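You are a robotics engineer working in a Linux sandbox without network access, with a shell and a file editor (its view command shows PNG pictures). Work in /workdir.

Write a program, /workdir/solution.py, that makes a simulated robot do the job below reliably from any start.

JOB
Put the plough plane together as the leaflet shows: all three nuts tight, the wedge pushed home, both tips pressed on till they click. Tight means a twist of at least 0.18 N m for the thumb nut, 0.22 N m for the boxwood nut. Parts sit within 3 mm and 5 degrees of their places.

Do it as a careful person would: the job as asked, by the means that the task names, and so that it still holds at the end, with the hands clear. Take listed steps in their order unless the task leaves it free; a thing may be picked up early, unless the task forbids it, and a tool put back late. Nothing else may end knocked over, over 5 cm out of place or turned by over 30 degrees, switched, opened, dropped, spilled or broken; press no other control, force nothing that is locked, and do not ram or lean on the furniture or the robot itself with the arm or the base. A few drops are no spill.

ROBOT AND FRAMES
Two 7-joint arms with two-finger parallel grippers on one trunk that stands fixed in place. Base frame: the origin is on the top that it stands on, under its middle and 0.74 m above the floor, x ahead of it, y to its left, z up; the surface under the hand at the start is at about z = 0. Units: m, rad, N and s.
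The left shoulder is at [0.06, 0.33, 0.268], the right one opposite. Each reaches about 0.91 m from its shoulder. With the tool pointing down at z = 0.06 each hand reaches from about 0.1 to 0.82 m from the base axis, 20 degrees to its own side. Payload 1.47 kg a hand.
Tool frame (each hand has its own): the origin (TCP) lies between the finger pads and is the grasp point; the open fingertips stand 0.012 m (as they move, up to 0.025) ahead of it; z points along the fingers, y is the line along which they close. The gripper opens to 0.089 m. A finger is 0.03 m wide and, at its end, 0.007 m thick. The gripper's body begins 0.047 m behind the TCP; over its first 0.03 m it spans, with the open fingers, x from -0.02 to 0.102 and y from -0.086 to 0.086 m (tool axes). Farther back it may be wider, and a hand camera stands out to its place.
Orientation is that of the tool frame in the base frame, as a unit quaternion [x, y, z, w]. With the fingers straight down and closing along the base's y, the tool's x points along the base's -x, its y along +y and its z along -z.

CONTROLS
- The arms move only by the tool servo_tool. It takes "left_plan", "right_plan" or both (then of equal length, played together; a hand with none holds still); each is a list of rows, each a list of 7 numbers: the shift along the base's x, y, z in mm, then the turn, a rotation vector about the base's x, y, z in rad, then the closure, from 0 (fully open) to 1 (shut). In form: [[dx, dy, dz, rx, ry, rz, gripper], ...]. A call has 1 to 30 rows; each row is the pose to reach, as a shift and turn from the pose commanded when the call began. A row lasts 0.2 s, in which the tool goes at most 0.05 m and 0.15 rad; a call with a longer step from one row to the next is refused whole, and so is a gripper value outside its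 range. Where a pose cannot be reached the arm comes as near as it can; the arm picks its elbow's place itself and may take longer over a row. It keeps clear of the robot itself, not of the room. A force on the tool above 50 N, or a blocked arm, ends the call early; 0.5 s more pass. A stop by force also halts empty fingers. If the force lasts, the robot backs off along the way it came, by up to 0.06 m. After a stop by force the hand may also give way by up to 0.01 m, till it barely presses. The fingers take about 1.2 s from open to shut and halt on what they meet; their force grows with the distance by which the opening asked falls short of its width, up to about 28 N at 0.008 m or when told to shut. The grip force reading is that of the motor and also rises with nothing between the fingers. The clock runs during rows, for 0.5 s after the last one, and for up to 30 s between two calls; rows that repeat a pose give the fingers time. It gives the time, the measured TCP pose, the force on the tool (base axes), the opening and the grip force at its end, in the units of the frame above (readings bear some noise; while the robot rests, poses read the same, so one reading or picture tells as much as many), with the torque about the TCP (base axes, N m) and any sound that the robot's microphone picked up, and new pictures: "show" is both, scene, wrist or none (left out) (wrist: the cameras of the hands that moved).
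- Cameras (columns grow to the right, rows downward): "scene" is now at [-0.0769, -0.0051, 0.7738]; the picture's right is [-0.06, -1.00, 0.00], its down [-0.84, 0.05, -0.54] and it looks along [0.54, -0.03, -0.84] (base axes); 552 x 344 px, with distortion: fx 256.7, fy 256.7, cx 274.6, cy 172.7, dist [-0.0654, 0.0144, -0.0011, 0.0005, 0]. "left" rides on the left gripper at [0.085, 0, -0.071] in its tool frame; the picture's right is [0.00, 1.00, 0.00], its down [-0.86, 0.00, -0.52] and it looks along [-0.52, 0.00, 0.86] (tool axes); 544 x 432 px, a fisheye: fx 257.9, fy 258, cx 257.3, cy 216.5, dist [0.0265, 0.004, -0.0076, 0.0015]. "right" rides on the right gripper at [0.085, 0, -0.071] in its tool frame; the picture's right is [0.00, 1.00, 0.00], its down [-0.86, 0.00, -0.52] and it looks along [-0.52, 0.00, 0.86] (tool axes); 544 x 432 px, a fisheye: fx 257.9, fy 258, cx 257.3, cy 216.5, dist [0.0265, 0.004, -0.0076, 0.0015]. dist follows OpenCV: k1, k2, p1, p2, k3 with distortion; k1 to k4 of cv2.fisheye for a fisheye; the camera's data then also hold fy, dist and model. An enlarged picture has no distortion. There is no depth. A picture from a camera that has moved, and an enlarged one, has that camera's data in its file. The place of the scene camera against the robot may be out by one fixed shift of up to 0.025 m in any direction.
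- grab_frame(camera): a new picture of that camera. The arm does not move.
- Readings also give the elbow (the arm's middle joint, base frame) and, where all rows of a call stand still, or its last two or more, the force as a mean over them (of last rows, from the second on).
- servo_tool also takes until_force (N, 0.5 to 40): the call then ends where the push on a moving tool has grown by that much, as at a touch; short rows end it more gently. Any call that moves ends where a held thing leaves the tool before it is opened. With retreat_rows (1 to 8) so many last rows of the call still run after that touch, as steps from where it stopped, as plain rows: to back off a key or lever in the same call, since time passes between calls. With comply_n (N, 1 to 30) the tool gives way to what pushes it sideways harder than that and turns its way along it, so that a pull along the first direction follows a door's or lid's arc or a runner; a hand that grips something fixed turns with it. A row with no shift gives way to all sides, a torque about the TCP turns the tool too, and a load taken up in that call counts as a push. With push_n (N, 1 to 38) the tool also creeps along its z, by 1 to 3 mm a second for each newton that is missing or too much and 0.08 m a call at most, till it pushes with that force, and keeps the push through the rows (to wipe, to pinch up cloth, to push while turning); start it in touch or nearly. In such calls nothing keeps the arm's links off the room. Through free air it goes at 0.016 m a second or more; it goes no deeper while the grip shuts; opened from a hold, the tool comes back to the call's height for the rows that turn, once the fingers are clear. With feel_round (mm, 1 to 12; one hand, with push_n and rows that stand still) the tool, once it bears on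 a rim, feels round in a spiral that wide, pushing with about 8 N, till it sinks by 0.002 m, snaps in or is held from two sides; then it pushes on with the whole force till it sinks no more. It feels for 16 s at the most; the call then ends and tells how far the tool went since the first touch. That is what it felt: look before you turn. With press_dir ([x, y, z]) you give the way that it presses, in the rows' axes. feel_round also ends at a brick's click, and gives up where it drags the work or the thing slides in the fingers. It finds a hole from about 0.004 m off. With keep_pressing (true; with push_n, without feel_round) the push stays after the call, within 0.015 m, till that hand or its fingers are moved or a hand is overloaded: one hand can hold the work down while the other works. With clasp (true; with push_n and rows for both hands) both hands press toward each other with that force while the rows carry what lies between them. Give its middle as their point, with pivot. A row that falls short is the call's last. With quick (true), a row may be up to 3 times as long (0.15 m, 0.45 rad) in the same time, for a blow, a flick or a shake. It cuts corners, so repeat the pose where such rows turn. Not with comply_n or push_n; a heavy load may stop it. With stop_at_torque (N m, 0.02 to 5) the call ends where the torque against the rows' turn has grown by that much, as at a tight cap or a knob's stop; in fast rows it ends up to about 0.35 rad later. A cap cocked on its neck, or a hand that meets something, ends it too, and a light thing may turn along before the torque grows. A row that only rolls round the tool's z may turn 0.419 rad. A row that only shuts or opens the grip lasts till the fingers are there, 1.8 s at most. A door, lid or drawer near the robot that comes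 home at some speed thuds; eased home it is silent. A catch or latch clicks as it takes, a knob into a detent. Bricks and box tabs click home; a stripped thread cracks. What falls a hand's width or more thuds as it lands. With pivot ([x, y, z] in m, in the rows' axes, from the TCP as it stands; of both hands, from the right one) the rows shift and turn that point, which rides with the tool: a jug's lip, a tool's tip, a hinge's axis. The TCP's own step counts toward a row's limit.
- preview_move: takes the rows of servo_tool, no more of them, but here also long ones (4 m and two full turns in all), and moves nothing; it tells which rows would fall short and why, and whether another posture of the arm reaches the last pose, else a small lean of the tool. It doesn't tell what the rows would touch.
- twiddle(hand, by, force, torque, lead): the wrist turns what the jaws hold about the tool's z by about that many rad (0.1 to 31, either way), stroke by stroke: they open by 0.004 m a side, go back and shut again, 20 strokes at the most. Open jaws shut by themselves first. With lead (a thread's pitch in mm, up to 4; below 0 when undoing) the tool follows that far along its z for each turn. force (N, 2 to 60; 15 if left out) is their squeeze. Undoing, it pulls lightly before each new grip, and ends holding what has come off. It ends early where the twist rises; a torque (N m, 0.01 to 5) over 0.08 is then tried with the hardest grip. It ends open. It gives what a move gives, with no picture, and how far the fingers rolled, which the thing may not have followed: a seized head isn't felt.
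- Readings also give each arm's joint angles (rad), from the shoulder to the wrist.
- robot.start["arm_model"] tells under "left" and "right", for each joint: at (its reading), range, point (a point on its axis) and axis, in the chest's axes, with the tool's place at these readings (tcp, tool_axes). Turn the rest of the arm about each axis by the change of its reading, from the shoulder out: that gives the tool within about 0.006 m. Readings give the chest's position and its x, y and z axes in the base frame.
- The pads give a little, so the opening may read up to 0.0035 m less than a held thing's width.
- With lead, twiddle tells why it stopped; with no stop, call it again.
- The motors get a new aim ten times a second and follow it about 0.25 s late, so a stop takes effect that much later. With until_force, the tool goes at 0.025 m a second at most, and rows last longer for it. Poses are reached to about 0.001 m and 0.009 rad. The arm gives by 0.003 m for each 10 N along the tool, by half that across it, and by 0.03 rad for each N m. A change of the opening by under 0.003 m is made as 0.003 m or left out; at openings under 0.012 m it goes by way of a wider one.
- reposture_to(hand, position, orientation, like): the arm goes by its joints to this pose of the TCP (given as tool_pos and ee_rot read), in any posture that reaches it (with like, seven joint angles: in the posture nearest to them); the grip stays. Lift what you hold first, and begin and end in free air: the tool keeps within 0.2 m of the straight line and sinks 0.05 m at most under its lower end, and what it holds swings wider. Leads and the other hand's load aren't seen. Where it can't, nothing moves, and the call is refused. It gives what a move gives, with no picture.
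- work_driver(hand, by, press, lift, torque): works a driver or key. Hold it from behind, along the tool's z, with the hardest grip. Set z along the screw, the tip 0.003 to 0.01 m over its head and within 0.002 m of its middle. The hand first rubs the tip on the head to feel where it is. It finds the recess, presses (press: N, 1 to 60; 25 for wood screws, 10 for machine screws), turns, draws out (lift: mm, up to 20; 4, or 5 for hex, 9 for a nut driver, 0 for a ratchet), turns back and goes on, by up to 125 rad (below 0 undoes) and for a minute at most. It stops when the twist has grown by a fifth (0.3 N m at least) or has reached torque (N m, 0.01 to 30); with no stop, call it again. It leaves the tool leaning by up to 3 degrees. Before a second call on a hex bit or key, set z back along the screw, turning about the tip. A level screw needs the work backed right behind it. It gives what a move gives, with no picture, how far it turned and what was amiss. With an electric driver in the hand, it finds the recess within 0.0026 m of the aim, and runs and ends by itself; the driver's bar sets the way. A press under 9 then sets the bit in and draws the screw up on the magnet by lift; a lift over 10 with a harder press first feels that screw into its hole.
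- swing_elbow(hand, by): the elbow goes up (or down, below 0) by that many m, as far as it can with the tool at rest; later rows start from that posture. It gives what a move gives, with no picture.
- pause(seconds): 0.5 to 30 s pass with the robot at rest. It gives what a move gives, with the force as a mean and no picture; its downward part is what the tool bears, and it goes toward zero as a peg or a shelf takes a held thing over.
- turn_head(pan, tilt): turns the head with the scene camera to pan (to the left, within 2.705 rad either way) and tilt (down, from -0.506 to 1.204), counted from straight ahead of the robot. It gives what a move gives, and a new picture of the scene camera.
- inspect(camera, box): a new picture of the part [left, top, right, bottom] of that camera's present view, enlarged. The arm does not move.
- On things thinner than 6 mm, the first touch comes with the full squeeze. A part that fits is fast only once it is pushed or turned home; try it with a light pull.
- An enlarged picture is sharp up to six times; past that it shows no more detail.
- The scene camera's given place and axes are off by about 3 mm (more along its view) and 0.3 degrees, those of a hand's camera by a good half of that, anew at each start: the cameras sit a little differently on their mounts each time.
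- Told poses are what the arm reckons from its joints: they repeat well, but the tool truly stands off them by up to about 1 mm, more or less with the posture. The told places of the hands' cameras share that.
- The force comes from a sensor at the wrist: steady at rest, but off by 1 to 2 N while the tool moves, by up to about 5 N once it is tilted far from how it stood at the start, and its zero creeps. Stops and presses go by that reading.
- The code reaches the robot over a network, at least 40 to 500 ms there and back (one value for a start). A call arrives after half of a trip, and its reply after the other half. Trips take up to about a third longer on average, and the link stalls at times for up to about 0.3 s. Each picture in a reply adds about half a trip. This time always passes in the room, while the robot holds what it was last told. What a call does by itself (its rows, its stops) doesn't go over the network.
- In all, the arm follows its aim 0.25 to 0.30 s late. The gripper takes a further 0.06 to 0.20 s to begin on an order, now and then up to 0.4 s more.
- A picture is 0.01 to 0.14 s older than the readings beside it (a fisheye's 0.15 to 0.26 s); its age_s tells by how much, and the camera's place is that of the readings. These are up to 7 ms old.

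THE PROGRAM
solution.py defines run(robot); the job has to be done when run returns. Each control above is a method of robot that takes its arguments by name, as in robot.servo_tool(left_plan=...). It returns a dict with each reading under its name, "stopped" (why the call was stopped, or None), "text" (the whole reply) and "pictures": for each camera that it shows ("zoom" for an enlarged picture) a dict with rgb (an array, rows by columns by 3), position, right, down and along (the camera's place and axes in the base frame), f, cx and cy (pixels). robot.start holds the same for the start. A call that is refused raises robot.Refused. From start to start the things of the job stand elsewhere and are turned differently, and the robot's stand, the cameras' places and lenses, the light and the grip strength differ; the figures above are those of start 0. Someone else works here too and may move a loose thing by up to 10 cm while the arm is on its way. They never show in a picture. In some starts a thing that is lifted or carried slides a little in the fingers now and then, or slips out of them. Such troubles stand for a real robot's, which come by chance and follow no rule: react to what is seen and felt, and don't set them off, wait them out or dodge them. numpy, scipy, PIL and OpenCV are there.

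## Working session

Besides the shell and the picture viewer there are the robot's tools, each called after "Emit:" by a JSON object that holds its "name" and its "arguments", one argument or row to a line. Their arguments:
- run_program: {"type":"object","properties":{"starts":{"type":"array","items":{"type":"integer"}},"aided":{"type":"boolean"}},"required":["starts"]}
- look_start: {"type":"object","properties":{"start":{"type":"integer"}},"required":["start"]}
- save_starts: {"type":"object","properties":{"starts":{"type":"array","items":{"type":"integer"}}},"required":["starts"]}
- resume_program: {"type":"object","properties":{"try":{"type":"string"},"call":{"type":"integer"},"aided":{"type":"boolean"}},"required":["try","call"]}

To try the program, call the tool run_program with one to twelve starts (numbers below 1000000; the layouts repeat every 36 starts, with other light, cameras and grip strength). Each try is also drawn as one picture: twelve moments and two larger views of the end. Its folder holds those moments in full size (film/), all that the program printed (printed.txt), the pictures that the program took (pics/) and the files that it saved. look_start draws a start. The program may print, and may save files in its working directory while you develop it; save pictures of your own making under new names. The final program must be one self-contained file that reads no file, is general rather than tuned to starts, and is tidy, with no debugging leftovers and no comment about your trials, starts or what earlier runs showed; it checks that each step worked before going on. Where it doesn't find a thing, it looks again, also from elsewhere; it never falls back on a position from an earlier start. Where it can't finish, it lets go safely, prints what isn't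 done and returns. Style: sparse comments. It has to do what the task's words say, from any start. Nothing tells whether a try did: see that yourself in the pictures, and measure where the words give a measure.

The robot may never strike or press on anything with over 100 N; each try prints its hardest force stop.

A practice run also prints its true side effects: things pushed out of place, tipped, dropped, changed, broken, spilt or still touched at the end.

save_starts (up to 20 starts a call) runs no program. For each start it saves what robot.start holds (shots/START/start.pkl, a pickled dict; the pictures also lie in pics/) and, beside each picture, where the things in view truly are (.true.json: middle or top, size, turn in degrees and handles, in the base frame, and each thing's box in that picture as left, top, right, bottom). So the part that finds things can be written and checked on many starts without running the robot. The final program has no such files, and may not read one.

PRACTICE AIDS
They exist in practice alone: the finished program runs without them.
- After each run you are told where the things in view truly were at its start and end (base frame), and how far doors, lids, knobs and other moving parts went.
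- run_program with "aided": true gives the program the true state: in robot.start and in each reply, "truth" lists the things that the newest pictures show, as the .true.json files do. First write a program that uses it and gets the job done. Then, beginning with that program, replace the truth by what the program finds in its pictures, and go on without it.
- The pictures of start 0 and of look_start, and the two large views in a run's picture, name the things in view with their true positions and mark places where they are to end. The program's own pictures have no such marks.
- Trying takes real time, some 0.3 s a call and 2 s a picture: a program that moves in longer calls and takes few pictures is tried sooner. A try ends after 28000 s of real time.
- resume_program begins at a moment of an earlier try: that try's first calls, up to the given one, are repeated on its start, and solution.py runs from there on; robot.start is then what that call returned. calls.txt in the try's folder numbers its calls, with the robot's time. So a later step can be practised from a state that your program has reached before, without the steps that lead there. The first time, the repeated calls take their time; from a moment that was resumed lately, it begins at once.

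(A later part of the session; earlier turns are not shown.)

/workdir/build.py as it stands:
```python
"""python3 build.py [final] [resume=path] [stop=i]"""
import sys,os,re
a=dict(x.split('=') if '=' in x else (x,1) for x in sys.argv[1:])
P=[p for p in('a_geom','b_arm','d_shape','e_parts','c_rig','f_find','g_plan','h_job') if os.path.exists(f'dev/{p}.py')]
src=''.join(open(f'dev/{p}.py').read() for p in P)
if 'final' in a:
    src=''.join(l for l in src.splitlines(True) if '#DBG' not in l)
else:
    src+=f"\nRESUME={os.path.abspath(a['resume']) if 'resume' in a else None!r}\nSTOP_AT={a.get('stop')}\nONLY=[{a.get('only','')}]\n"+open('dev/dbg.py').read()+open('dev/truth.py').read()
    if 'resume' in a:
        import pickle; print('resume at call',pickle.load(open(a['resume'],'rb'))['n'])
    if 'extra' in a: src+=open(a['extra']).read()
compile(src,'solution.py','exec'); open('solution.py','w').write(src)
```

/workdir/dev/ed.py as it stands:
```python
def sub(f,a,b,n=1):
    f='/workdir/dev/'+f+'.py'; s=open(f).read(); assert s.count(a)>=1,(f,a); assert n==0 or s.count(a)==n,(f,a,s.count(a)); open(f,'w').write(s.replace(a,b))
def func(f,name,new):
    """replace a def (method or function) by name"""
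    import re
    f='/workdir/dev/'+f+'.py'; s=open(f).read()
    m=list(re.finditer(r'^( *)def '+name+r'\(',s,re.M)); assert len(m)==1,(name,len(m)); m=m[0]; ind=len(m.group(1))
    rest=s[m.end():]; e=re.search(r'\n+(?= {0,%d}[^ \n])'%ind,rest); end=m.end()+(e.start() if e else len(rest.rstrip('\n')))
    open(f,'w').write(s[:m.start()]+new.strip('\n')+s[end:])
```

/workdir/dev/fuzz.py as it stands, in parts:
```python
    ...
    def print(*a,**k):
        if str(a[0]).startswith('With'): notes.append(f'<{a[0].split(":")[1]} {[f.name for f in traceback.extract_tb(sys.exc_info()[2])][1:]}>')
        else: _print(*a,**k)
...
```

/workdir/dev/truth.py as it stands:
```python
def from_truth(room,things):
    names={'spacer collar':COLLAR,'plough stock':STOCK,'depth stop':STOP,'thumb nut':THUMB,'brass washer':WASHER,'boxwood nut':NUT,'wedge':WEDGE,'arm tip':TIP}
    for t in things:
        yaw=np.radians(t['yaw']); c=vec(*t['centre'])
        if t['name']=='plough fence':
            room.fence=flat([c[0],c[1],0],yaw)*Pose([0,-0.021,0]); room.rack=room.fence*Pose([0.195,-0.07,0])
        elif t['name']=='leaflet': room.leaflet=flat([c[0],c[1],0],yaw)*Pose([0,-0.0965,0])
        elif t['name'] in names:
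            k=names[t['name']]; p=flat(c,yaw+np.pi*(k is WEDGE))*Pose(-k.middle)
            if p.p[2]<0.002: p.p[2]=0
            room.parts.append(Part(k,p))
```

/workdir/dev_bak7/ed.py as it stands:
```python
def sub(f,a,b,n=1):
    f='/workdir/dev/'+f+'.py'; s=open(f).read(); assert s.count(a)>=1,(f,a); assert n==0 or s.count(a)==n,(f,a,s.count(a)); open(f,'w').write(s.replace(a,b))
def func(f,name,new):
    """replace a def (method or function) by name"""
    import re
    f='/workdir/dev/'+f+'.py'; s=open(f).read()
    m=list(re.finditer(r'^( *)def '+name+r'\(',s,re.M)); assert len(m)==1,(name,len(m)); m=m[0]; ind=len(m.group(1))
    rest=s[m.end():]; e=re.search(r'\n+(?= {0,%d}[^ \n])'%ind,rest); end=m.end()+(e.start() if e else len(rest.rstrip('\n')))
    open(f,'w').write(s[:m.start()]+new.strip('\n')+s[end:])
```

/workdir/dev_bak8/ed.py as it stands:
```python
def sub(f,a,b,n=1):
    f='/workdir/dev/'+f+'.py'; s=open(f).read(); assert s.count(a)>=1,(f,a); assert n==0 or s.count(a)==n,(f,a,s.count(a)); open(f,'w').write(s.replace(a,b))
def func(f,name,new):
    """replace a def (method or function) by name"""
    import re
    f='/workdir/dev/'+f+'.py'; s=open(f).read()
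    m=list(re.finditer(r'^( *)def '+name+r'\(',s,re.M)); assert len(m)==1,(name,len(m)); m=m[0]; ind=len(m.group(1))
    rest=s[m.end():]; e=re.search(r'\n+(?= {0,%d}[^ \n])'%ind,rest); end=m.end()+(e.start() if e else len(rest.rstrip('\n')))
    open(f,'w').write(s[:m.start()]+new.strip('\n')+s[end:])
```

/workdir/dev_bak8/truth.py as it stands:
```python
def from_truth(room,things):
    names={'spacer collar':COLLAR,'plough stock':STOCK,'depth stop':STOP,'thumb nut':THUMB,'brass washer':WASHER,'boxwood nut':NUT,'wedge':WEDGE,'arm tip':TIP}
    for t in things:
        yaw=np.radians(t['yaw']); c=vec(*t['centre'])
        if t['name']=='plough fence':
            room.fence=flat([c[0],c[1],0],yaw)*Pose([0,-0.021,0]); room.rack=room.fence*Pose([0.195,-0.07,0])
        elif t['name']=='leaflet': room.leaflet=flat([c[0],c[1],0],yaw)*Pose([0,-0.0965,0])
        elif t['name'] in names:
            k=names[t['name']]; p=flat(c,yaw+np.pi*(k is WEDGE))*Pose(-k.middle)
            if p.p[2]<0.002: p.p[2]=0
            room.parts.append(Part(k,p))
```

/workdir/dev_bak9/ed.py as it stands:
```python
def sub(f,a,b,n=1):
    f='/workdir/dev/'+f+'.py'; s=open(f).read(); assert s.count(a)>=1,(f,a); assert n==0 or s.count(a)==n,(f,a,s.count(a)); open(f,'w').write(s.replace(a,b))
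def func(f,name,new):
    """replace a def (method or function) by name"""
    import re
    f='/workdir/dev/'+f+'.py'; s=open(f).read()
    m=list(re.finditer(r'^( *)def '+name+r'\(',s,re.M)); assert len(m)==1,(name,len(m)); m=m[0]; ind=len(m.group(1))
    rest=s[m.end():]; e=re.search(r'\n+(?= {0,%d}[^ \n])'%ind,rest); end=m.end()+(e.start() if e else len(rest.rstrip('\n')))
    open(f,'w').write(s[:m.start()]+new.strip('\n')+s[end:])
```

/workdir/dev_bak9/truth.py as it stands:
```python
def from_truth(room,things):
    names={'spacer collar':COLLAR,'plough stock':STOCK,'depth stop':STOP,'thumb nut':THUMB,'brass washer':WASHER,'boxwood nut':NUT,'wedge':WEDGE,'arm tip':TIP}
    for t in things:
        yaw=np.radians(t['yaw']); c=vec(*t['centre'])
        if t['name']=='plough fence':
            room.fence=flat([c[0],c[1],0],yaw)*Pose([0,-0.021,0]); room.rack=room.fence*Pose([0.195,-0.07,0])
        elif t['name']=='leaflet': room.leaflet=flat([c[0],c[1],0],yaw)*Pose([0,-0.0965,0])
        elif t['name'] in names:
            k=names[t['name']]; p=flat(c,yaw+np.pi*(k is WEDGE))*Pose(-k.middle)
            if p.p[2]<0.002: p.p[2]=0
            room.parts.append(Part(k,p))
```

View /workdir/runs/054_start290/film.png

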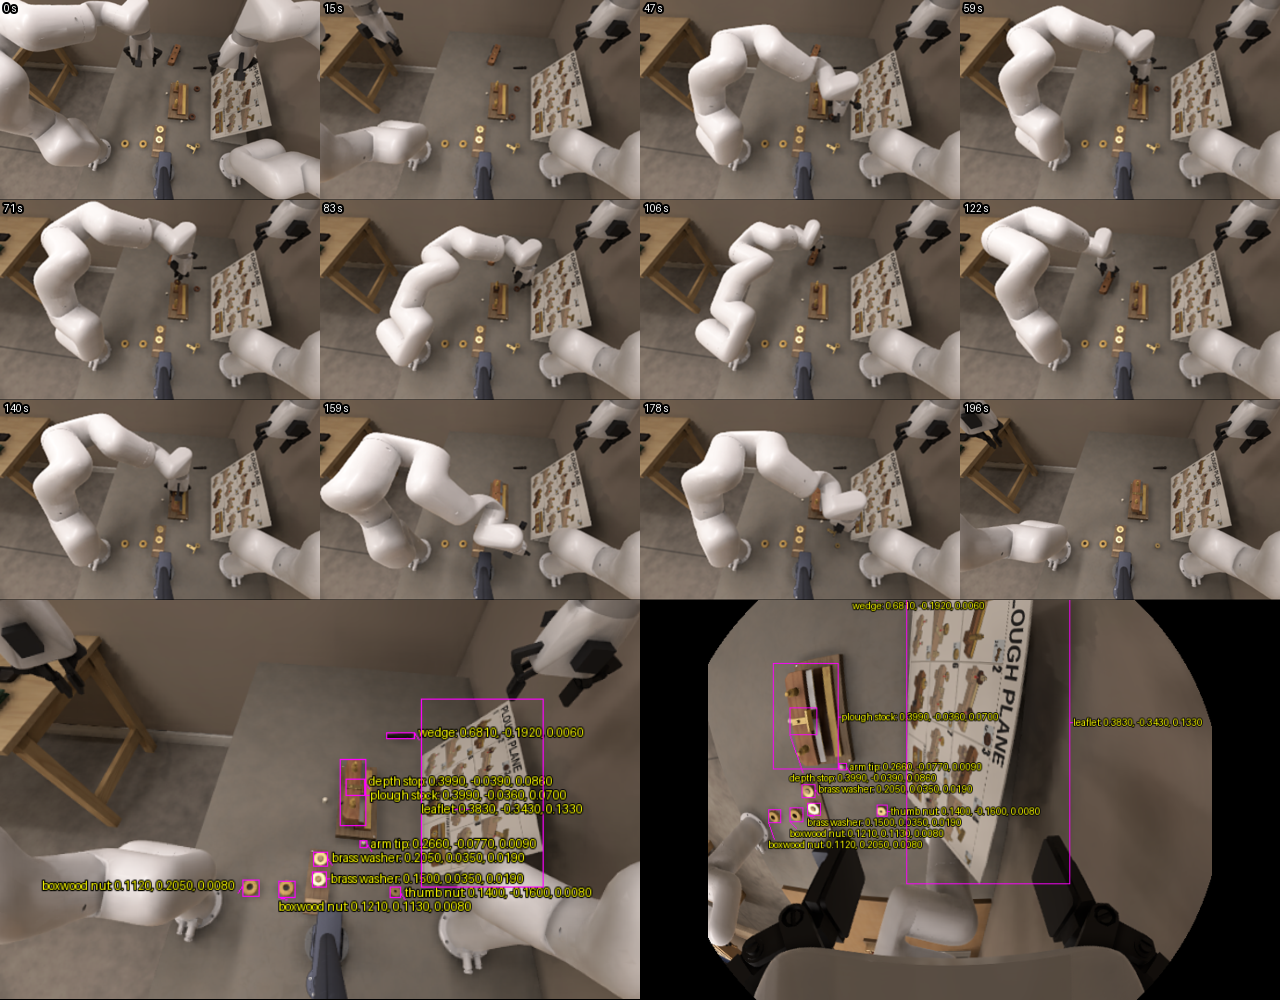

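```bash
cd /workdir && export OMP_NUM_THREADS=1 && python3 build.py final && cp solution.py final_v3.py && cp -r dev dev_bak10 && diff final_v2.py final_v3.py; grep -n "DBG\|log(\|open(\|pickle\|import " final_v3.py; wc -l final_v3.py; python3 -m pyflakes final_v3.py 2>/dev/null | head
```

```text
704c704,705
< POST_SHAPE = Shape().lathe(POST, faint=(2, 3)).done()
---
> BARE_POST = Shape().lathe(POST, faint=(2, 3)).done()
> POST_IN_STOCK = Shape().lathe(POST[2:], faint=(0, 1)).bore(0, 0, 80, 8.4).done()
712c713
<         self.held = self.fitted = self.confirmed = False
---
>         self.held = self.moved = self.fitted = self.confirmed = False
746a748,751
>     def covers(self):
>         """The parts that may lie on top of others, which hardly shows from afar."""
>         return [part for part in self.parts if part.kind is STOP and not part.moved]
> 
1246c1251
<         out += [rest.shifted(UP * z) for z in (0.008, 0.016)]
---
>         out += [rest.shifted(UP * z) for z in (0.008, 0.012, 0.016)]
1585a1591,1594
>         for cover, other in product(room.covers(), room.parts):
>             while other is not cover and other.distance(cover.corners).min() < -0.002:
>                 ray = views[0].pose.p - cover.middle
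>                 cover.pose = cover.pose.shifted(0.001 * ray / ray[2])
1678c1687,1690
<         if not reply["stopped"]:
---
>         grounded = reply["stopped"] and rig.pose(h).gap(goal)[0] < 0.0025
>         if grounded:
>             rig.shift(h, UP * 0.001)
>         if grounded or not reply["stopped"]:
1684c1696
<         self.carried, self.grasp, part.held = part, grasp, True
---
>         self.carried, self.grasp, part.held, part.moved = part, grasp, True, True
1708a1721
>         spots = spots[norm((spots - origin.p)[:, :2]) > 0.07]
1833a1847,1850
>     def move_aside(self, part, seat):
>         self.take(part, lambda: self.shuffled(self.any_grasps(part), seat))
>         self.shelve(part.kind)
> 
1840a1858,1862
>         covers = room.covers()
>         if part is None and covers:
>             place = covers[0].middle * [1, 1, 0]
>             self.move_aside(covers[0], seat)
>             return self.search(place, kind)
1845c1867
<         leaning = [p for p in neighbours if apart[p] < 0.005 and p.pose.tilt > 0.06 and self.any_grasps(p)]
---
>         leaning = [p for p in neighbours if apart[p] < 0.006 and (p in covers or p.pose.tilt > 0.06) and self.any_grasps(p)]
1852,1853c1874
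<         self.take(movable, lambda: self.shuffled(self.any_grasps(movable), seat))
<         self.shelve(movable.kind)
---
>         self.move_aside(movable, seat)
1862c1883
<         room = self.room
---
>         room, post = self.room, Pose(seat.pose.p * [1, 1, 0])
1864c1885
<             shape, base, others = STOCK.shape, self.stock.pose, room.shapes(self.stock.part)
---
>             shape, base, spin, others = STOCK.shape, self.stock.pose, 0.012, room.shapes(self.stock.part)
1866c1887,1889
<             shape, base, others = FENCE, Pose(), room.shapes(FENCE)
---
>             shape, base, spin, others = FENCE, Pose(), 0.012, room.shapes(FENCE)
>         elif seat.kind is COLLAR:
>             shape, base, spin, others = BARE_POST, post, 0, room.shapes(FENCE)
1868c1891
<             shape, base, others = POST_SHAPE, Pose(seat.pose.p * [1, 1, 0]), room.shapes(FENCE)
---
>             shape, base, spin, others = POST_IN_STOCK, post, 0, room.shapes(FENCE, self.stock.part)
1870c1893
<         pose, support = fit([view], shape, guess, 0.0035, 0 if shape is POST_SHAPE else 0.012, others=others)
---
>         pose, support = fit([view], shape, guess, 0.0035, spin, others=others)
1996,1997c2019,2020
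<     def press(self, seat, out, opening, force):
<         """Press the part down with the fingertips, which stand this far apart, and tell how far it then stands out."""
---
>     def touch(self, top, clear, opening, force):
>         """Come down on a point from `clear` above it with the fingertips this far apart, and tell how far above it they stop."""
1999,2001c2022,2023
<         top = seat.place.p + UP * ({STOCK: 0.030, STOP: 0.0057}.get(seat.kind, seat.kind.height) + finger_reach(opening))
<         goal = Pose(top + seat.place.m @ [0, -0.002, 0] * (seat.kind is STOCK), pointing(heading(rig.pose(h).m[:, 0])))
<         above = goal.shifted(UP * (max(out, seat.depth - seat.kind.height) + 0.014))
---
>         goal = Pose(top + UP * finger_reach(opening), pointing(heading(rig.pose(h).m[:, 0])))
>         above = goal.shifted(UP * (clear + 0.014))
2009a2032,2040
>     def press(self, seat, out, force):
>         """Press the part down and tell how far it then stands out; a near thing is checked against the end of an arm."""
>         kind = seat.kind
>         top, opening = {STOCK: ([0, -0.002, 0.030], 0.013), STOP: ([0, 0, 0.0057], 0.0095)}.get(kind, (UP * kind.height, 0.021))
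>         out = self.touch(seat.place(top), max(out, seat.depth - kind.height), opening, force)
>         if 0.0015 < abs(out) < 0.007:
>             out -= self.touch(self.room.fence([np.copysign(ARM_X, seat.pose.p[0]), 0, ARM_TOP]), 0, 0, 15)
>         return out
> 
2014c2045,2046
<         out = (pose.p - seat.place.p)[2] if support > 0.42 else seat.depth
---
>         seen = (pose.p - seat.place.p)[2] if support > 0.42 else -np.inf
>         out = seen if seen > -0.002 else seat.depth
2017,2019c2049,2051
<                 out = self.press(seat, out, {STOCK: 0.013, STOP: 0.0095}.get(seat.kind, 0.021), force)
<         part.pose = pose if support > 0.42 and abs((pose.p - seat.place.p)[2] - out) < 0.003 else seat.place.shifted(UP * out)
<         if out < -0.003:
---
>                 out = self.press(seat, out, force)
>         part.pose = pose if abs(seen - out) < 0.003 else seat.place.shifted(UP * out)
>         if out < -0.0025:
2164c2196
<                 self.press(seat, out, 0, force)
---
>                 self.touch(seat.place.p + UP * TIP.height, max(out, 0), 0, force)
1:from collections import Counter
2:from functools import cached_property, lru_cache
3:from itertools import product
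5:import cv2
6:import numpy as np
7:from scipy import ndimage
8:from scipy.spatial.transform import Rotation
1116:            image[inner > best] = np.log(cv2.remap(rgb, uv, None, cv2.INTER_LINEAR)[inner > best] + 8.0)
2284 final_v3.py
```

```bash
cd /workdir && export OMP_NUM_THREADS=1 && cat > /tmp/e6.py <<'E'
exec(open('/workdir/dev/ed.py').read())
sub('h_job','''"""Press the part down and tell how far it then stands out; a near thing is checked against the end of an arm."""''','''"""Press the part down and tell how far it then stands out."""''')
sub('h_job','''        if 0.0015 < abs(out) < 0.007:
''','''        if 0.0015 < abs(out) < 0.007:
            # So small a miss may be the hand's own error in height, which a touch on the end of a post shows.
''')
E
python3 /tmp/e6.py; python3 build.py final && cp solution.py final_v3.py
```

```text
(no output)
```

Emit:
{"name": "run_program", "arguments": {
  "starts": [300,301,302,303,304,305,306,307,308,309,310,311]
}}

```text
start 300: the program ran to its end; ended at 633 s after 271 calls; force stops 0; side effects: none; picture: runs/055_start300/film.png
truly, at the start (base frame, m): plough stock middle [0.627, 0.185, 0.02], turned -32.0 degrees; wedge middle [0.497, -0.151, 0.006], turned 141.0 degrees; depth stop middle [0.237, 0.111, 0.009], turned -54.0 degrees; spacer collar middle [0.668, -0.169, 0.006], turned -100.0 degrees; brass washer middle [0.305, 0.035, 0.019], turned -180.0 degrees; spacer collar middle [0.688, 0.008, 0.006], turned -27.0 degrees; brass washer middle [0.25, 0.035, 0.019], turned -180.0 degrees; thumb nut middle [0.213, -0.075, 0.008], turned -149.0 degrees; boxwood nut middle [0.417, 0.074, 0.008], turned 172.0 degrees; arm tip middle [0.375, -0.193, 0.009], turned 167.0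 degrees; boxwood nut middle [0.325, -0.066, 0.008], turned -115.0 degrees; arm tip middle [0.244, -0.185, 0.009], turned -160.0 degrees; leaflet middle [0.533, -0.35, 0.133], turned -179.0 degrees; plough fence middle [0.5, -0.056, 0.061], turned -180.0 degrees
truly, at the end (base frame, m): plough stock middle [0.499, -0.036, 0.07], turned -180.0 degrees; wedge middle [0.474, -0.015, 0.065], turned -50.0 degrees; depth stop middle [0.499, -0.038, 0.086], turned 179.0 degrees; spacer collar middle [0.44, -0.035, 0.044], turned -68.0 degrees; brass washer middle [0.559, -0.035, 0.082], turned -165.0 degrees; spacer collar middle [0.56, -0.035, 0.044], turned -30.0 degrees; brass washer middle [0.44, -0.035, 0.082], turned -163.0 degrees; thumb nut middle [0.499, -0.031, 0.09], turned 32.0 degrees; boxwood nut middle [0.44, -0.035, 0.092], turned -42.0 degrees; arm tip middle [0.56, -0.035, 0.113], turned 167.0 degrees; boxwood nut middle [0.56, -0.035, 0.092], turned 57.0 degrees; arm tip middle [0.44, -0.035, 0.113], turned -115.0 degrees; leaflet middle [0.533, -0.35, 0.133], turned -179.0 degrees
With the boxwood nut: the boxwood nut is not where it was.
The plough plane is assembled.

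start 301: the program ran to its end; ended at 665 s after 289 calls; force stops 0; side effects: none; picture: runs/055_start301/film.png
truly, at the start (base frame, m): plough stock middle [0.729, 0.215, 0.02], turned 37.0 degrees; wedge middle [0.787, -0.035, 0.006], turned -179.0 degrees; depth stop middle [0.504, 0.068, 0.009], turned 10.0 degrees; spacer collar middle [0.663, -0.214, 0.006], turned 109.0 degrees; brass washer middle [0.355, 0.035, 0.019], turned -180.0 degrees; spacer collar middle [0.571, 0.042, 0.006], turned 125.0 degrees; brass washer middle [0.3, 0.035, 0.019], turned -180.0 degrees; thumb nut middle [0.348, -0.212, 0.008], turned 159.0 degrees; boxwood nut middle [0.53, 0.137, 0.008], turned -159.0 degrees; arm tip middle [0.395, -0.075, 0.009], turned 163.0 degrees; boxwood nut middle [0.341, -0.034, 0.008], turned 179.0 degrees; arm tip middle [0.524, -0.215, 0.009], turned 43.0 degrees; leaflet middle [0.466, -0.355, 0.133], turned -179.0 degrees; plough fence middle [0.55, -0.056, 0.061], turned -180.0 degrees
truly, at the end (base frame, m): plough stock middle [0.55, -0.036, 0.07], turned -180.0 degrees; wedge middle [0.525, -0.015, 0.065], turned -50.0 degrees; depth stop middle [0.55, -0.038, 0.086], turned 180.0 degrees; spacer collar middle [0.491, -0.036, 0.044], turned 64.0 degrees; brass washer middle [0.61, -0.036, 0.082], turned -165.0 degrees; spacer collar middle [0.611, -0.035, 0.044], turned 125.0 degrees; brass washer middle [0.49, -0.036, 0.082], turned -180.0 degrees; thumb nut middle [0.55, -0.031, 0.09], turned -70.0 degrees; boxwood nut middle [0.61, -0.035, 0.092], turned -33.0 degrees; arm tip middle [0.61, -0.035, 0.113], turned 178.0 degrees; boxwood nut middle [0.49, -0.036, 0.092], turned -40.0 degrees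; arm tip middle [0.49, -0.036, 0.113], turned 43.0 degrees; leaflet middle [0.466, -0.355, 0.133], turned -179.0 degrees
The plough plane is assembled.

start 302: the program ran to its end; ended at 619 s after 280 calls; force stops 0; side effects: none; picture: runs/055_start302/film.png
truly, at the start (base frame, m): plough stock middle [0.722, 0.008, 0.02], turned 11.0 degrees; wedge middle [0.457, -0.148, 0.006], turned -150.0 degrees; depth stop middle [0.345, -0.15, 0.009], turned 20.0 degrees; spacer collar middle [0.591, 0.205, 0.006], turned -40.0 degrees; brass washer middle [0.255, 0.035, 0.019], turned -180.0 degrees; spacer collar middle [0.559, 0.041, 0.006], turned 4.0 degrees; brass washer middle [0.2, 0.035, 0.019], turned -180.0 degrees; thumb nut middle [0.471, 0.127, 0.008], turned -98.0 degrees; boxwood nut middle [0.273, -0.058, 0.008], turned 158.0 degrees; arm tip middle [0.48, -0.212, 0.009], turned -172.0 degrees; boxwood nut middle [0.197, -0.15, 0.008], turned 76.0 degrees; arm tip middle [0.624, -0.19, 0.009], turned 151.0 degrees; plough fence middle [0.45, -0.056, 0.061], turned -180.0 degrees; leaflet middle [0.37, -0.375, 0.133], turned 180.0 degrees
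truly, at the end (base frame, m): plough stock middle [0.451, -0.036, 0.07], turned 180.0 degrees; wedge middle [0.426, -0.015, 0.065], turned -50.0 degrees; depth stop middle [0.45, -0.038, 0.086], turned 179.0 degrees; spacer collar middle [0.391, -0.035, 0.044], turned -70.0 degrees; brass washer middle [0.511, -0.035, 0.082], turned -164.0 degrees; spacer collar middle [0.511, -0.036, 0.044], turned 3.0 degrees; brass washer middle [0.39, -0.036, 0.082], turned -166.0 degrees; thumb nut middle [0.451, -0.031, 0.09], turned 33.0 degrees; boxwood nut middle [0.51, -0.035, 0.092], turned -72.0 degrees; arm tip middle [0.51, -0.035, 0.113], turned 173.0 degrees; boxwood nut middle [0.39, -0.036, 0.092], turned -113.0 degrees; arm tip middle [0.39, -0.036, 0.113], turned 152.0 degrees; leaflet middle [0.37, -0.375, 0.133], turned 180.0 degrees
With the boxwood nut: the boxwood nut was not caught by the fingers.
The plough plane is assembled.

start 303: the program ran to its end; ended at 722 s after 318 calls; force stops 0; side effects: none; picture: runs/055_start303/film.png
truly, at the start (base frame, m): plough stock middle [0.739, 0.111, 0.02], turned 138.0 degrees; wedge middle [0.501, -0.206, 0.006], turned -66.0 degrees; depth stop middle [0.278, -0.095, 0.009], turned 76.0 degrees; spacer collar middle [0.715, -0.183, 0.006], turned -35.0 degrees; brass washer middle [0.355, 0.035, 0.019], turned -180.0 degrees; spacer collar middle [0.836, -0.146, 0.006], turned 134.0 degrees; brass washer middle [0.3, 0.035, 0.019], turned -180.0 degrees; thumb nut middle [0.367, -0.114, 0.008], turned 145.0 degrees; boxwood nut middle [0.7, -0.073, 0.008], turned -143.0 degrees; arm tip middle [0.377, 0.117, 0.009], turned 107.0 degrees; boxwood nut middle [0.182, -0.218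, 0.008], turned -87.0 degrees; arm tip middle [0.292, -0.068, 0.009], turned 124.0 degrees; plough fence middle [0.55, -0.056, 0.061], turned -180.0 degrees; leaflet middle [0.562, -0.373, 0.133], turned -178.0 degrees
truly, at the end (base frame, m): plough stock middle [0.55, -0.035, 0.07], turned -180.0 degrees; wedge middle [0.525, -0.015, 0.065], turned -50.0 degrees; depth stop middle [0.551, -0.037, 0.086], turned -179.0 degrees; spacer collar middle [0.611, -0.036, 0.044], turned -19.0 degrees; brass washer middle [0.611, -0.036, 0.082], turned -165.0 degrees; brass washer middle [0.491, -0.035, 0.082], turned -169.0 degrees; thumb nut middle [0.55, -0.031, 0.09], turned -55.0 degrees; boxwood nut middle [0.611, -0.035, 0.092], turned 28.0 degrees; arm tip middle [0.611, -0.035, 0.113], turned 106.0 degrees; boxwood nut middle [0.491, -0.035, 0.092], turned 157.0 degrees; arm tip middle [0.491, -0.035, 0.113], turned 139.0 degrees; leaflet middle [0.562, -0.373, 0.133], turned -178.0 degrees
With the depth stop: the depth stop was not caught by the fingers.
With the boxwood nut: the part slipped out of the fingers.
The plough plane is assembled.

start 304: the program ran to its end; ended at 610 s after 278 calls; force stops 0; side effects: none; picture: runs/055_start304/film.png
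truly, at the start (base frame, m): plough stock middle [0.854, 0.028, 0.02], turned -113.0 degrees; wedge middle [0.674, -0.191, 0.006], turned -67.0 degrees; depth stop middle [0.399, 0.128, 0.009], turned -85.0 degrees; spacer collar middle [0.647, -0.073, 0.006], turned -50.0 degrees; brass washer middle [0.305, 0.035, 0.019], turned -180.0 degrees; spacer collar middle [0.6, -0.17, 0.006], turned 37.0 degrees; brass washer middle [0.25, 0.035, 0.019], turned -180.0 degrees; thumb nut middle [0.333, -0.075, 0.008], turned 153.0 degrees; boxwood nut middle [0.434, -0.183, 0.008], turned -7.0 degrees; arm tip middle [0.381, 0.198, 0.009], turned -60.0 degrees; boxwood nut middle [0.549, 0.068, 0.008], turned -67.0 degrees; arm tip middle [0.532, -0.219, 0.009], turned 57.0 degrees; plough fence middle [0.5, -0.056, 0.061], turned -180.0 degrees; leaflet middle [0.511, -0.368, 0.133], turned 177.0 degrees
truly, at the end (base frame, m): plough stock middle [0.5, -0.035, 0.07], turned -180.0 degrees; wedge middle [0.475, -0.015, 0.065], turned -50.0 degrees; depth stop middle [0.5, -0.038, 0.086], turned -180.0 degrees; brass washer middle [0.56, -0.036, 0.082], turned -166.0 degrees; spacer collar middle [0.441, -0.035, 0.044], turned 38.0 degrees; brass washer middle [0.44, -0.035, 0.082], turned -165.0 degrees; thumb nut middle [0.5, -0.031, 0.09], turned -46.0 degrees; boxwood nut middle [0.44, -0.035, 0.092], turned 148.0 degrees; arm tip middle [0.44, -0.035, 0.113], turned -90.0 degrees; boxwood nut middle [0.56, -0.035, 0.092], turned 75.0 degrees; arm tip middle [0.56, -0.035, 0.113], turned 72.0 degrees; leaflet middle [0.511, -0.368, 0.133], turned 177.0 degrees
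With the depth stop: the depth stop is not where it was.
The plough plane is assembled.

start 305: the program ran to its end; ended at 690 s after 317 calls; force stops 0; side effects: none; picture: runs/055_start305/film.png
truly, at the start (base frame, m): plough stock middle [0.228, 0.185, 0.02], turned -95.0 degrees; wedge middle [0.491, 0.168, 0.006], turned 19.0 degrees; depth stop middle [0.797, -0.013, 0.026], turned -105.0 degrees; spacer collar middle [0.098, 0.008, 0.006], turned -149.0 degrees; brass washer middle [0.695, -0.035, 0.019], turned 0.0 degrees; spacer collar middle [0.32, 0.018, 0.006], turned -74.0 degrees; brass washer middle [0.75, -0.035, 0.019], turned 0.0 degrees; thumb nut middle [0.732, 0.157, 0.008], turned -23.0 degrees; boxwood nut middle [0.413, -0.091, 0.008], turned -174.0 degrees; arm tip middle [0.738, -0.093, 0.009], turned 162.0 degrees; boxwood nut middle [0.507, -0.056, 0.008], turned 152.0 degrees; arm tip middle [0.57, -0.081, 0.009], turned -43.0 degrees; leaflet middle [0.499, 0.35, 0.133], turned 0.0 degrees; plough fence middle [0.5, 0.056, 0.061], turned 0.0 degrees
truly, at the end (base frame, m): plough stock middle [0.499, 0.036, 0.07], turned 0.0 degrees; wedge middle [0.524, 0.015, 0.065], turned 130.0 degrees; depth stop middle [0.499, 0.038, 0.086], turned 0.0 degrees; spacer collar middle [0.56, 0.036, 0.044], turned 165.0 degrees; brass washer middle [0.44, 0.036, 0.082], turned 16.0 degrees; spacer collar middle [0.439, 0.036, 0.044], turned -89.0 degrees; brass washer middle [0.559, 0.035, 0.082], turned 0.0 degrees; thumb nut middle [0.499, 0.031, 0.09], turned 66.0 degrees; boxwood nut middle [0.559, 0.035, 0.092], turned -34.0 degrees; arm tip middle [0.559, 0.035, 0.113], turned 177.0 degrees;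 boxwood nut middle [0.439, 0.036, 0.092], turned 38.0 degrees; arm tip middle [0.439, 0.036, 0.113], turned -27.0 degrees; leaflet middle [0.499, 0.35, 0.133], turned 0.0 degrees
The plough plane is assembled.

start 306: the program ran to its end; ended at 814 s after 314 calls; force stops 0; side effects: none; picture: runs/055_start306/film.png
truly, at the start (base frame, m): plough stock middle [0.841, 0.084, 0.02], turned 24.0 degrees; wedge middle [0.777, -0.062, 0.006], turned -14.0 degrees; depth stop middle [0.486, 0.108, 0.009], turned 110.0 degrees; spacer collar middle [0.699, -0.172, 0.006], turned -19.0 degrees; brass washer middle [0.305, 0.035, 0.019], turned -180.0 degrees; spacer collar middle [0.577, 0.193, 0.006], turned 15.0 degrees; brass washer middle [0.25, 0.035, 0.019], turned -180.0 degrees; thumb nut middle [0.372, -0.128, 0.008], turned 83.0 degrees; boxwood nut middle [0.276, -0.121, 0.008], turned 91.0 degrees; arm tip middle [0.606, 0.021, 0.009], turned -116.0 degrees; boxwood nut middle [0.301, 0.125, 0.008], turned 42.0 degrees; arm tip middle [0.385, 0.021, 0.009], turned -143.0 degrees; leaflet middle [0.451, -0.363, 0.133], turned -176.0 degrees; plough fence middle [0.5, -0.056, 0.061], turned -180.0 degrees
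truly, at the end (base frame, m): plough stock middle [0.501, -0.036, 0.07], turned -180.0 degrees; wedge middle [0.476, -0.015, 0.065], turned -50.0 degrees; depth stop middle [0.501, -0.038, 0.086], turned -180.0 degrees; spacer collar middle [0.561, -0.036, 0.044], turned -5.0 degrees; brass washer middle [0.441, -0.036, 0.082], turned 74.0 degrees; spacer collar middle [0.441, -0.036, 0.044], turned -15.0 degrees; brass washer middle [0.561, -0.036, 0.082], turned 174.0 degrees; thumb nut middle [0.501, -0.031, 0.09], turned -68.0 degrees; boxwood nut middle [0.561, -0.035, 0.092], turned -98.0 degrees; arm tip middle [0.561, -0.035, 0.113], turned -55.0 degrees; boxwood nut middle [0.441, -0.035, 0.092], turned -175.0 degrees; arm tip middle [0.441, -0.035, 0.113], turned 158.0 degrees; leaflet middle [0.451, -0.363, 0.133], turned -176.0 degrees
With the brass washer: the part slipped out of the fingers.
With the brass washer: the part slipped out of the fingers.
With the brass washer: the brass washer is not on its seat.
With the brass washer: the brass washer is not where it was.
The plough plane is assembled.

start 307: the program ran to its end; ended at 598 s after 283 calls; force stops 0; side effects: none; picture: runs/055_start307/film.png
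truly, at the start (base frame, m): plough stock middle [0.724, 0.016, 0.02], turned 119.0 degrees; wedge middle [0.701, -0.189, 0.006], turned -59.0 degrees; depth stop middle [0.149, 0.118, 0.009], turned 153.0 degrees; spacer collar middle [0.596, -0.186, 0.006], turned -88.0 degrees; brass washer middle [0.305, 0.035, 0.019], turned -180.0 degrees; spacer collar middle [0.448, 0.1, 0.006], turned 91.0 degrees; brass washer middle [0.25, 0.035, 0.019], turned -180.0 degrees; thumb nut middle [0.263, -0.162, 0.008], turned 12.0 degrees; boxwood nut middle [0.363, -0.195, 0.008], turned 126.0 degrees; arm tip middle [0.272, -0.093, 0.009], turned -116.0 degrees; boxwood nut middle [0.377, 0.048, 0.008], turned 18.0 degrees; arm tip middle [0.457, -0.145, 0.009], turned -22.0 degrees; leaflet middle [0.459, -0.373, 0.133], turned 180.0 degrees; plough fence middle [0.5, -0.056, 0.061], turned -180.0 degrees
truly, at the end (base frame, m): plough stock middle [0.5, -0.035, 0.07], turned -180.0 degrees; wedge middle [0.475, -0.015, 0.065], turned -50.0 degrees; depth stop middle [0.5, -0.038, 0.086], turned -180.0 degrees; spacer collar middle [0.44, -0.035, 0.044], turned -90.0 degrees; brass washer middle [0.56, -0.036, 0.082], turned -165.0 degrees; spacer collar middle [0.56, -0.036, 0.044], turned 91.0 degrees; brass washer middle [0.44, -0.035, 0.082], turned -162.0 degrees; thumb nut middle [0.5, -0.031, 0.09], turned -170.0 degrees; boxwood nut middle [0.44, -0.035, 0.092], turned -91.0 degrees; arm tip middle [0.44, -0.035, 0.113], turned -101.0 degrees; boxwood nut middle [0.56, -0.035, 0.092], turned 155.0 degrees; arm tip middle [0.56, -0.035, 0.113], turned -6.0 degrees; leaflet middle [0.459, -0.373, 0.133], turned 180.0 degrees
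The plough plane is assembled.

start 308: the program ran to its end; ended at 615 s after 263 calls; force stops 0; side effects: none; picture: runs/055_start308/film.png
truly, at the start (base frame, m): plough stock middle [0.582, 0.108, 0.02], turned -73.0 degrees; wedge middle [0.489, -0.171, 0.006], turned -59.0 degrees; depth stop middle [0.242, 0.129, 0.009], turned -57.0 degrees; spacer collar middle [0.717, 0.028, 0.006], turned 40.0 degrees; brass washer middle [0.305, 0.035, 0.019], turned -180.0 degrees; spacer collar middle [0.808, -0.047, 0.006], turned 175.0 degrees; brass washer middle [0.25, 0.035, 0.019], turned 180.0 degrees; thumb nut middle [0.252, -0.052, 0.008], turned -177.0 degrees; boxwood nut middle [0.44, 0.096, 0.008], turned 121.0 degrees; arm tip middle [0.265, -0.232, 0.009], turned -41.0 degrees; boxwood nut middle [0.59, -0.145, 0.008], turned -98.0 degrees; arm tip middle [0.174, -0.088, 0.009], turned -166.0 degrees; leaflet middle [0.51, -0.365, 0.133], turned -180.0 degrees; plough fence middle [0.5, -0.056, 0.061], turned 180.0 degrees
truly, at the end (base frame, m): plough stock middle [0.5, -0.036, 0.07], turned -180.0 degrees; wedge middle [0.474, -0.015, 0.065], turned -50.0 degrees; depth stop middle [0.499, -0.038, 0.086], turned -180.0 degrees; spacer collar middle [0.56, -0.036, 0.044], turned 39.0 degrees; brass washer middle [0.56, -0.036, 0.082], turned -165.0 degrees; spacer collar middle [0.44, -0.036, 0.044], turned 159.0 degrees; brass washer middle [0.439, -0.036, 0.082], turned -165.0 degrees; thumb nut middle [0.499, -0.031, 0.09], turned -15.0 degrees; boxwood nut middle [0.559, -0.035, 0.092], turned -96.0 degrees; arm tip middle [0.559, -0.035, 0.113], turned 34.0 degrees; boxwood nut middle [0.439, -0.035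, 0.092], turned 59.0 degrees; arm tip middle [0.439, -0.035, 0.113], turned -136.0 degrees; leaflet middle [0.51, -0.365, 0.133], turned -180.0 degrees
The plough plane is assembled.

start 309: the program ran to its end; ended at 653 s after 301 calls; force stops 0; side effects: none; picture: runs/055_start309/film.png
truly, at the start (base frame, m): plough stock middle [0.743, -0.115, 0.02], turned 104.0 degrees; wedge middle [0.302, -0.204, 0.006], turned -131.0 degrees; depth stop middle [0.328, 0.026, 0.009], turned -37.0 degrees; spacer collar middle [0.556, 0.02, 0.006], turned -92.0 degrees; brass washer middle [0.205, 0.035, 0.019], turned -180.0 degrees; spacer collar middle [0.564, 0.243, 0.006], turned 158.0 degrees; brass washer middle [0.15, 0.035, 0.019], turned -180.0 degrees; thumb nut middle [0.21, -0.196, 0.008], turned -38.0 degrees; boxwood nut middle [0.223, -0.108, 0.008], turned 171.0 degrees; arm tip middle [0.246, -0.02, 0.009], turned 107.0 degrees; boxwood nut middle [0.051, 0.112, 0.008], turned -35.0 degrees; arm tip middle [0.155, -0.291, 0.009], turned 37.0 degrees; plough fence middle [0.4, -0.056, 0.061], turned -180.0 degrees; leaflet middle [0.468, -0.372, 0.133], turned -178.0 degrees
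truly, at the end (base frame, m): plough stock middle [0.399, -0.035, 0.07], turned -180.0 degrees; wedge middle [0.374, -0.015, 0.065], turned -50.0 degrees; depth stop middle [0.399, -0.038, 0.086], turned -180.0 degrees; spacer collar middle [0.46, -0.035, 0.044], turned -108.0 degrees; brass washer middle [0.459, -0.035, 0.082], turned -162.0 degrees; spacer collar middle [0.34, -0.035, 0.044], turned 95.0 degrees; brass washer middle [0.339, -0.036, 0.082], turned 150.0 degrees; thumb nut middle [0.399, -0.031, 0.09], turned 109.0 degrees; boxwood nut middle [0.46, -0.035, 0.092], turned -17.0 degrees; arm tip middle [0.46, -0.035, 0.113], turned 107.0 degrees; boxwood nut middle [0.34, -0.035, 0.092], turned 60.0 degrees; arm tip middle [0.34, -0.035, 0.113], turned 52.0 degrees; leaflet middle [0.468, -0.372, 0.133], turned -178.0 degrees
With the spacer collar: the part slipped out of the fingers.
With the stock: the stock is not where it was.
The plough plane is assembled.

start 310: the program ran to its end; ended at 625 s after 300 calls; force stops 0; side effects: none; picture: runs/055_start310/film.png
truly, at the start (base frame, m): plough stock middle [0.715, 0.113, 0.02], turned 85.0 degrees; wedge middle [0.606, 0.114, 0.006], turned 79.0 degrees; depth stop middle [0.376, -0.145, 0.009], turned 150.0 degrees; spacer collar middle [0.833, -0.049, 0.006], turned 105.0 degrees; brass washer middle [0.305, 0.035, 0.019], turned -180.0 degrees; spacer collar middle [0.516, 0.096, 0.006], turned 4.0 degrees; brass washer middle [0.25, 0.035, 0.019], turned 180.0 degrees; thumb nut middle [0.337, 0.159, 0.008], turned 168.0 degrees; boxwood nut middle [0.218, -0.155, 0.008], turned -17.0 degrees; arm tip middle [0.08, -0.128, 0.009], turned 82.0 degrees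; boxwood nut middle [0.468, -0.141, 0.008], turned 12.0 degrees; arm tip middle [0.559, -0.151, 0.009], turned -146.0 degrees; plough fence middle [0.5, -0.056, 0.061], turned 180.0 degrees; leaflet middle [0.527, -0.343, 0.133], turned -172.0 degrees
truly, at the end (base frame, m): plough stock middle [0.499, -0.035, 0.07], turned -180.0 degrees; wedge middle [0.474, -0.014, 0.065], turned -50.0 degrees; depth stop middle [0.499, -0.037, 0.086], turned 180.0 degrees; spacer collar middle [0.439, -0.035, 0.044], turned 119.0 degrees; brass washer middle [0.56, -0.035, 0.082], turned -165.0 degrees; spacer collar middle [0.56, -0.035, 0.044], turned 4.0 degrees; brass washer middle [0.439, -0.035, 0.082], turned -166.0 degrees; thumb nut middle [0.499, -0.03, 0.09], turned -60.0 degrees; boxwood nut middle [0.439, -0.034, 0.092], turned 154.0 degrees; arm tip middle [0.439, -0.034, 0.113], turned 157.0 degrees; boxwood nut middle [0.559, -0.035, 0.092], turned -160.0 degrees; arm tip middle [0.559, -0.035, 0.113], turned -132.0 degrees; leaflet middle [0.527, -0.343, 0.133], turned -172.0 degrees
The plough plane is assembled.

start 311: the program ran to its end; ended at 645 s after 288 calls; force stops 0; side effects: none; picture: runs/055_start311/film.png
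truly, at the start (base frame, m): plough stock middle [0.806, 0.009, 0.02], turned 100.0 degrees; wedge middle [0.433, 0.056, 0.006], turned -111.0 degrees; depth stop middle [0.316, -0.106, 0.009], turned -113.0 degrees; spacer collar middle [0.453, -0.201, 0.006], turned -62.0 degrees; brass washer middle [0.305, 0.035, 0.019], turned -180.0 degrees; spacer collar middle [0.587, 0.104, 0.006], turned -21.0 degrees; brass washer middle [0.25, 0.035, 0.019], turned 180.0 degrees; thumb nut middle [0.243, -0.131, 0.008], turned -69.0 degrees; boxwood nut middle [0.389, 0.162, 0.008], turned 70.0 degrees; arm tip middle [0.376, -0.143, 0.009], turned -73.0 degrees; boxwood nut middle [0.175, -0.127, 0.008], turned 45.0 degrees; arm tip middle [0.161, -0.04, 0.009], turned -35.0 degrees; leaflet middle [0.519, -0.371, 0.133], turned -177.0 degrees; plough fence middle [0.5, -0.056, 0.061], turned 180.0 degrees
truly, at the end (base frame, m): plough stock middle [0.501, -0.036, 0.07], turned -180.0 degrees; wedge middle [0.476, -0.015, 0.065], turned -50.0 degrees; depth stop middle [0.501, -0.038, 0.086], turned 180.0 degrees; spacer collar middle [0.441, -0.036, 0.044], turned -63.0 degrees; brass washer middle [0.561, -0.036, 0.082], turned -165.0 degrees; spacer collar middle [0.561, -0.036, 0.044], turned -31.0 degrees; brass washer middle [0.441, -0.036, 0.082], turned -158.0 degrees; thumb nut middle [0.501, -0.032, 0.09], turned 107.0 degrees; boxwood nut middle [0.561, -0.036, 0.092], turned -151.0 degrees; arm tip middle [0.561, -0.036, 0.113], turned -43.0 degrees; boxwood nut middle [0.441, -0.036, 0.092], turned -145.0 degrees; arm tip middle [0.441, -0.036, 0.113], turned -20.0 degrees; leaflet middle [0.519, -0.371, 0.133], turned -177.0 degrees
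The plough plane is assembled.
```

```bash
cd /workdir && cmp solution.py final_v3.py && echo same && wc solution.py && python3 -c "import ast;ast.parse(open('solution.py').read());print('ok')" && ls
```

```text
same
  2285  14405 115284 solution.py
ok
build.py
dev
dev_bak1
dev_bak10
dev_bak2
dev_bak3
dev_bak4
dev_bak5
dev_bak6
dev_bak7
dev_bak8
dev_bak9
final_v1.py
final_v2.py
final_v3.py
lg.sh
lg2.sh
lg3.sh
mont.py
pics
runs
shots
solution.py
start0
tab.py
```

```bash
cd /workdir && ls runs | tail -5 && ls runs/055* | head -40
```

```text
055_start307
055_start308
055_start309
055_start310
055_start311
runs/055_start300:
calls.txt
film
film.png
pics
printed.txt
solution.py

runs/055_start301:
calls.txt
film
film.png
pics
printed.txt
solution.py

runs/055_start302:
calls.txt
film
film.png
pics
printed.txt
solution.py

runs/055_start303:
calls.txt
film
film.png
pics
printed.txt
solution.py

runs/055_start304:
calls.txt
film
film.png
pics
printed.txt
solution.py
```

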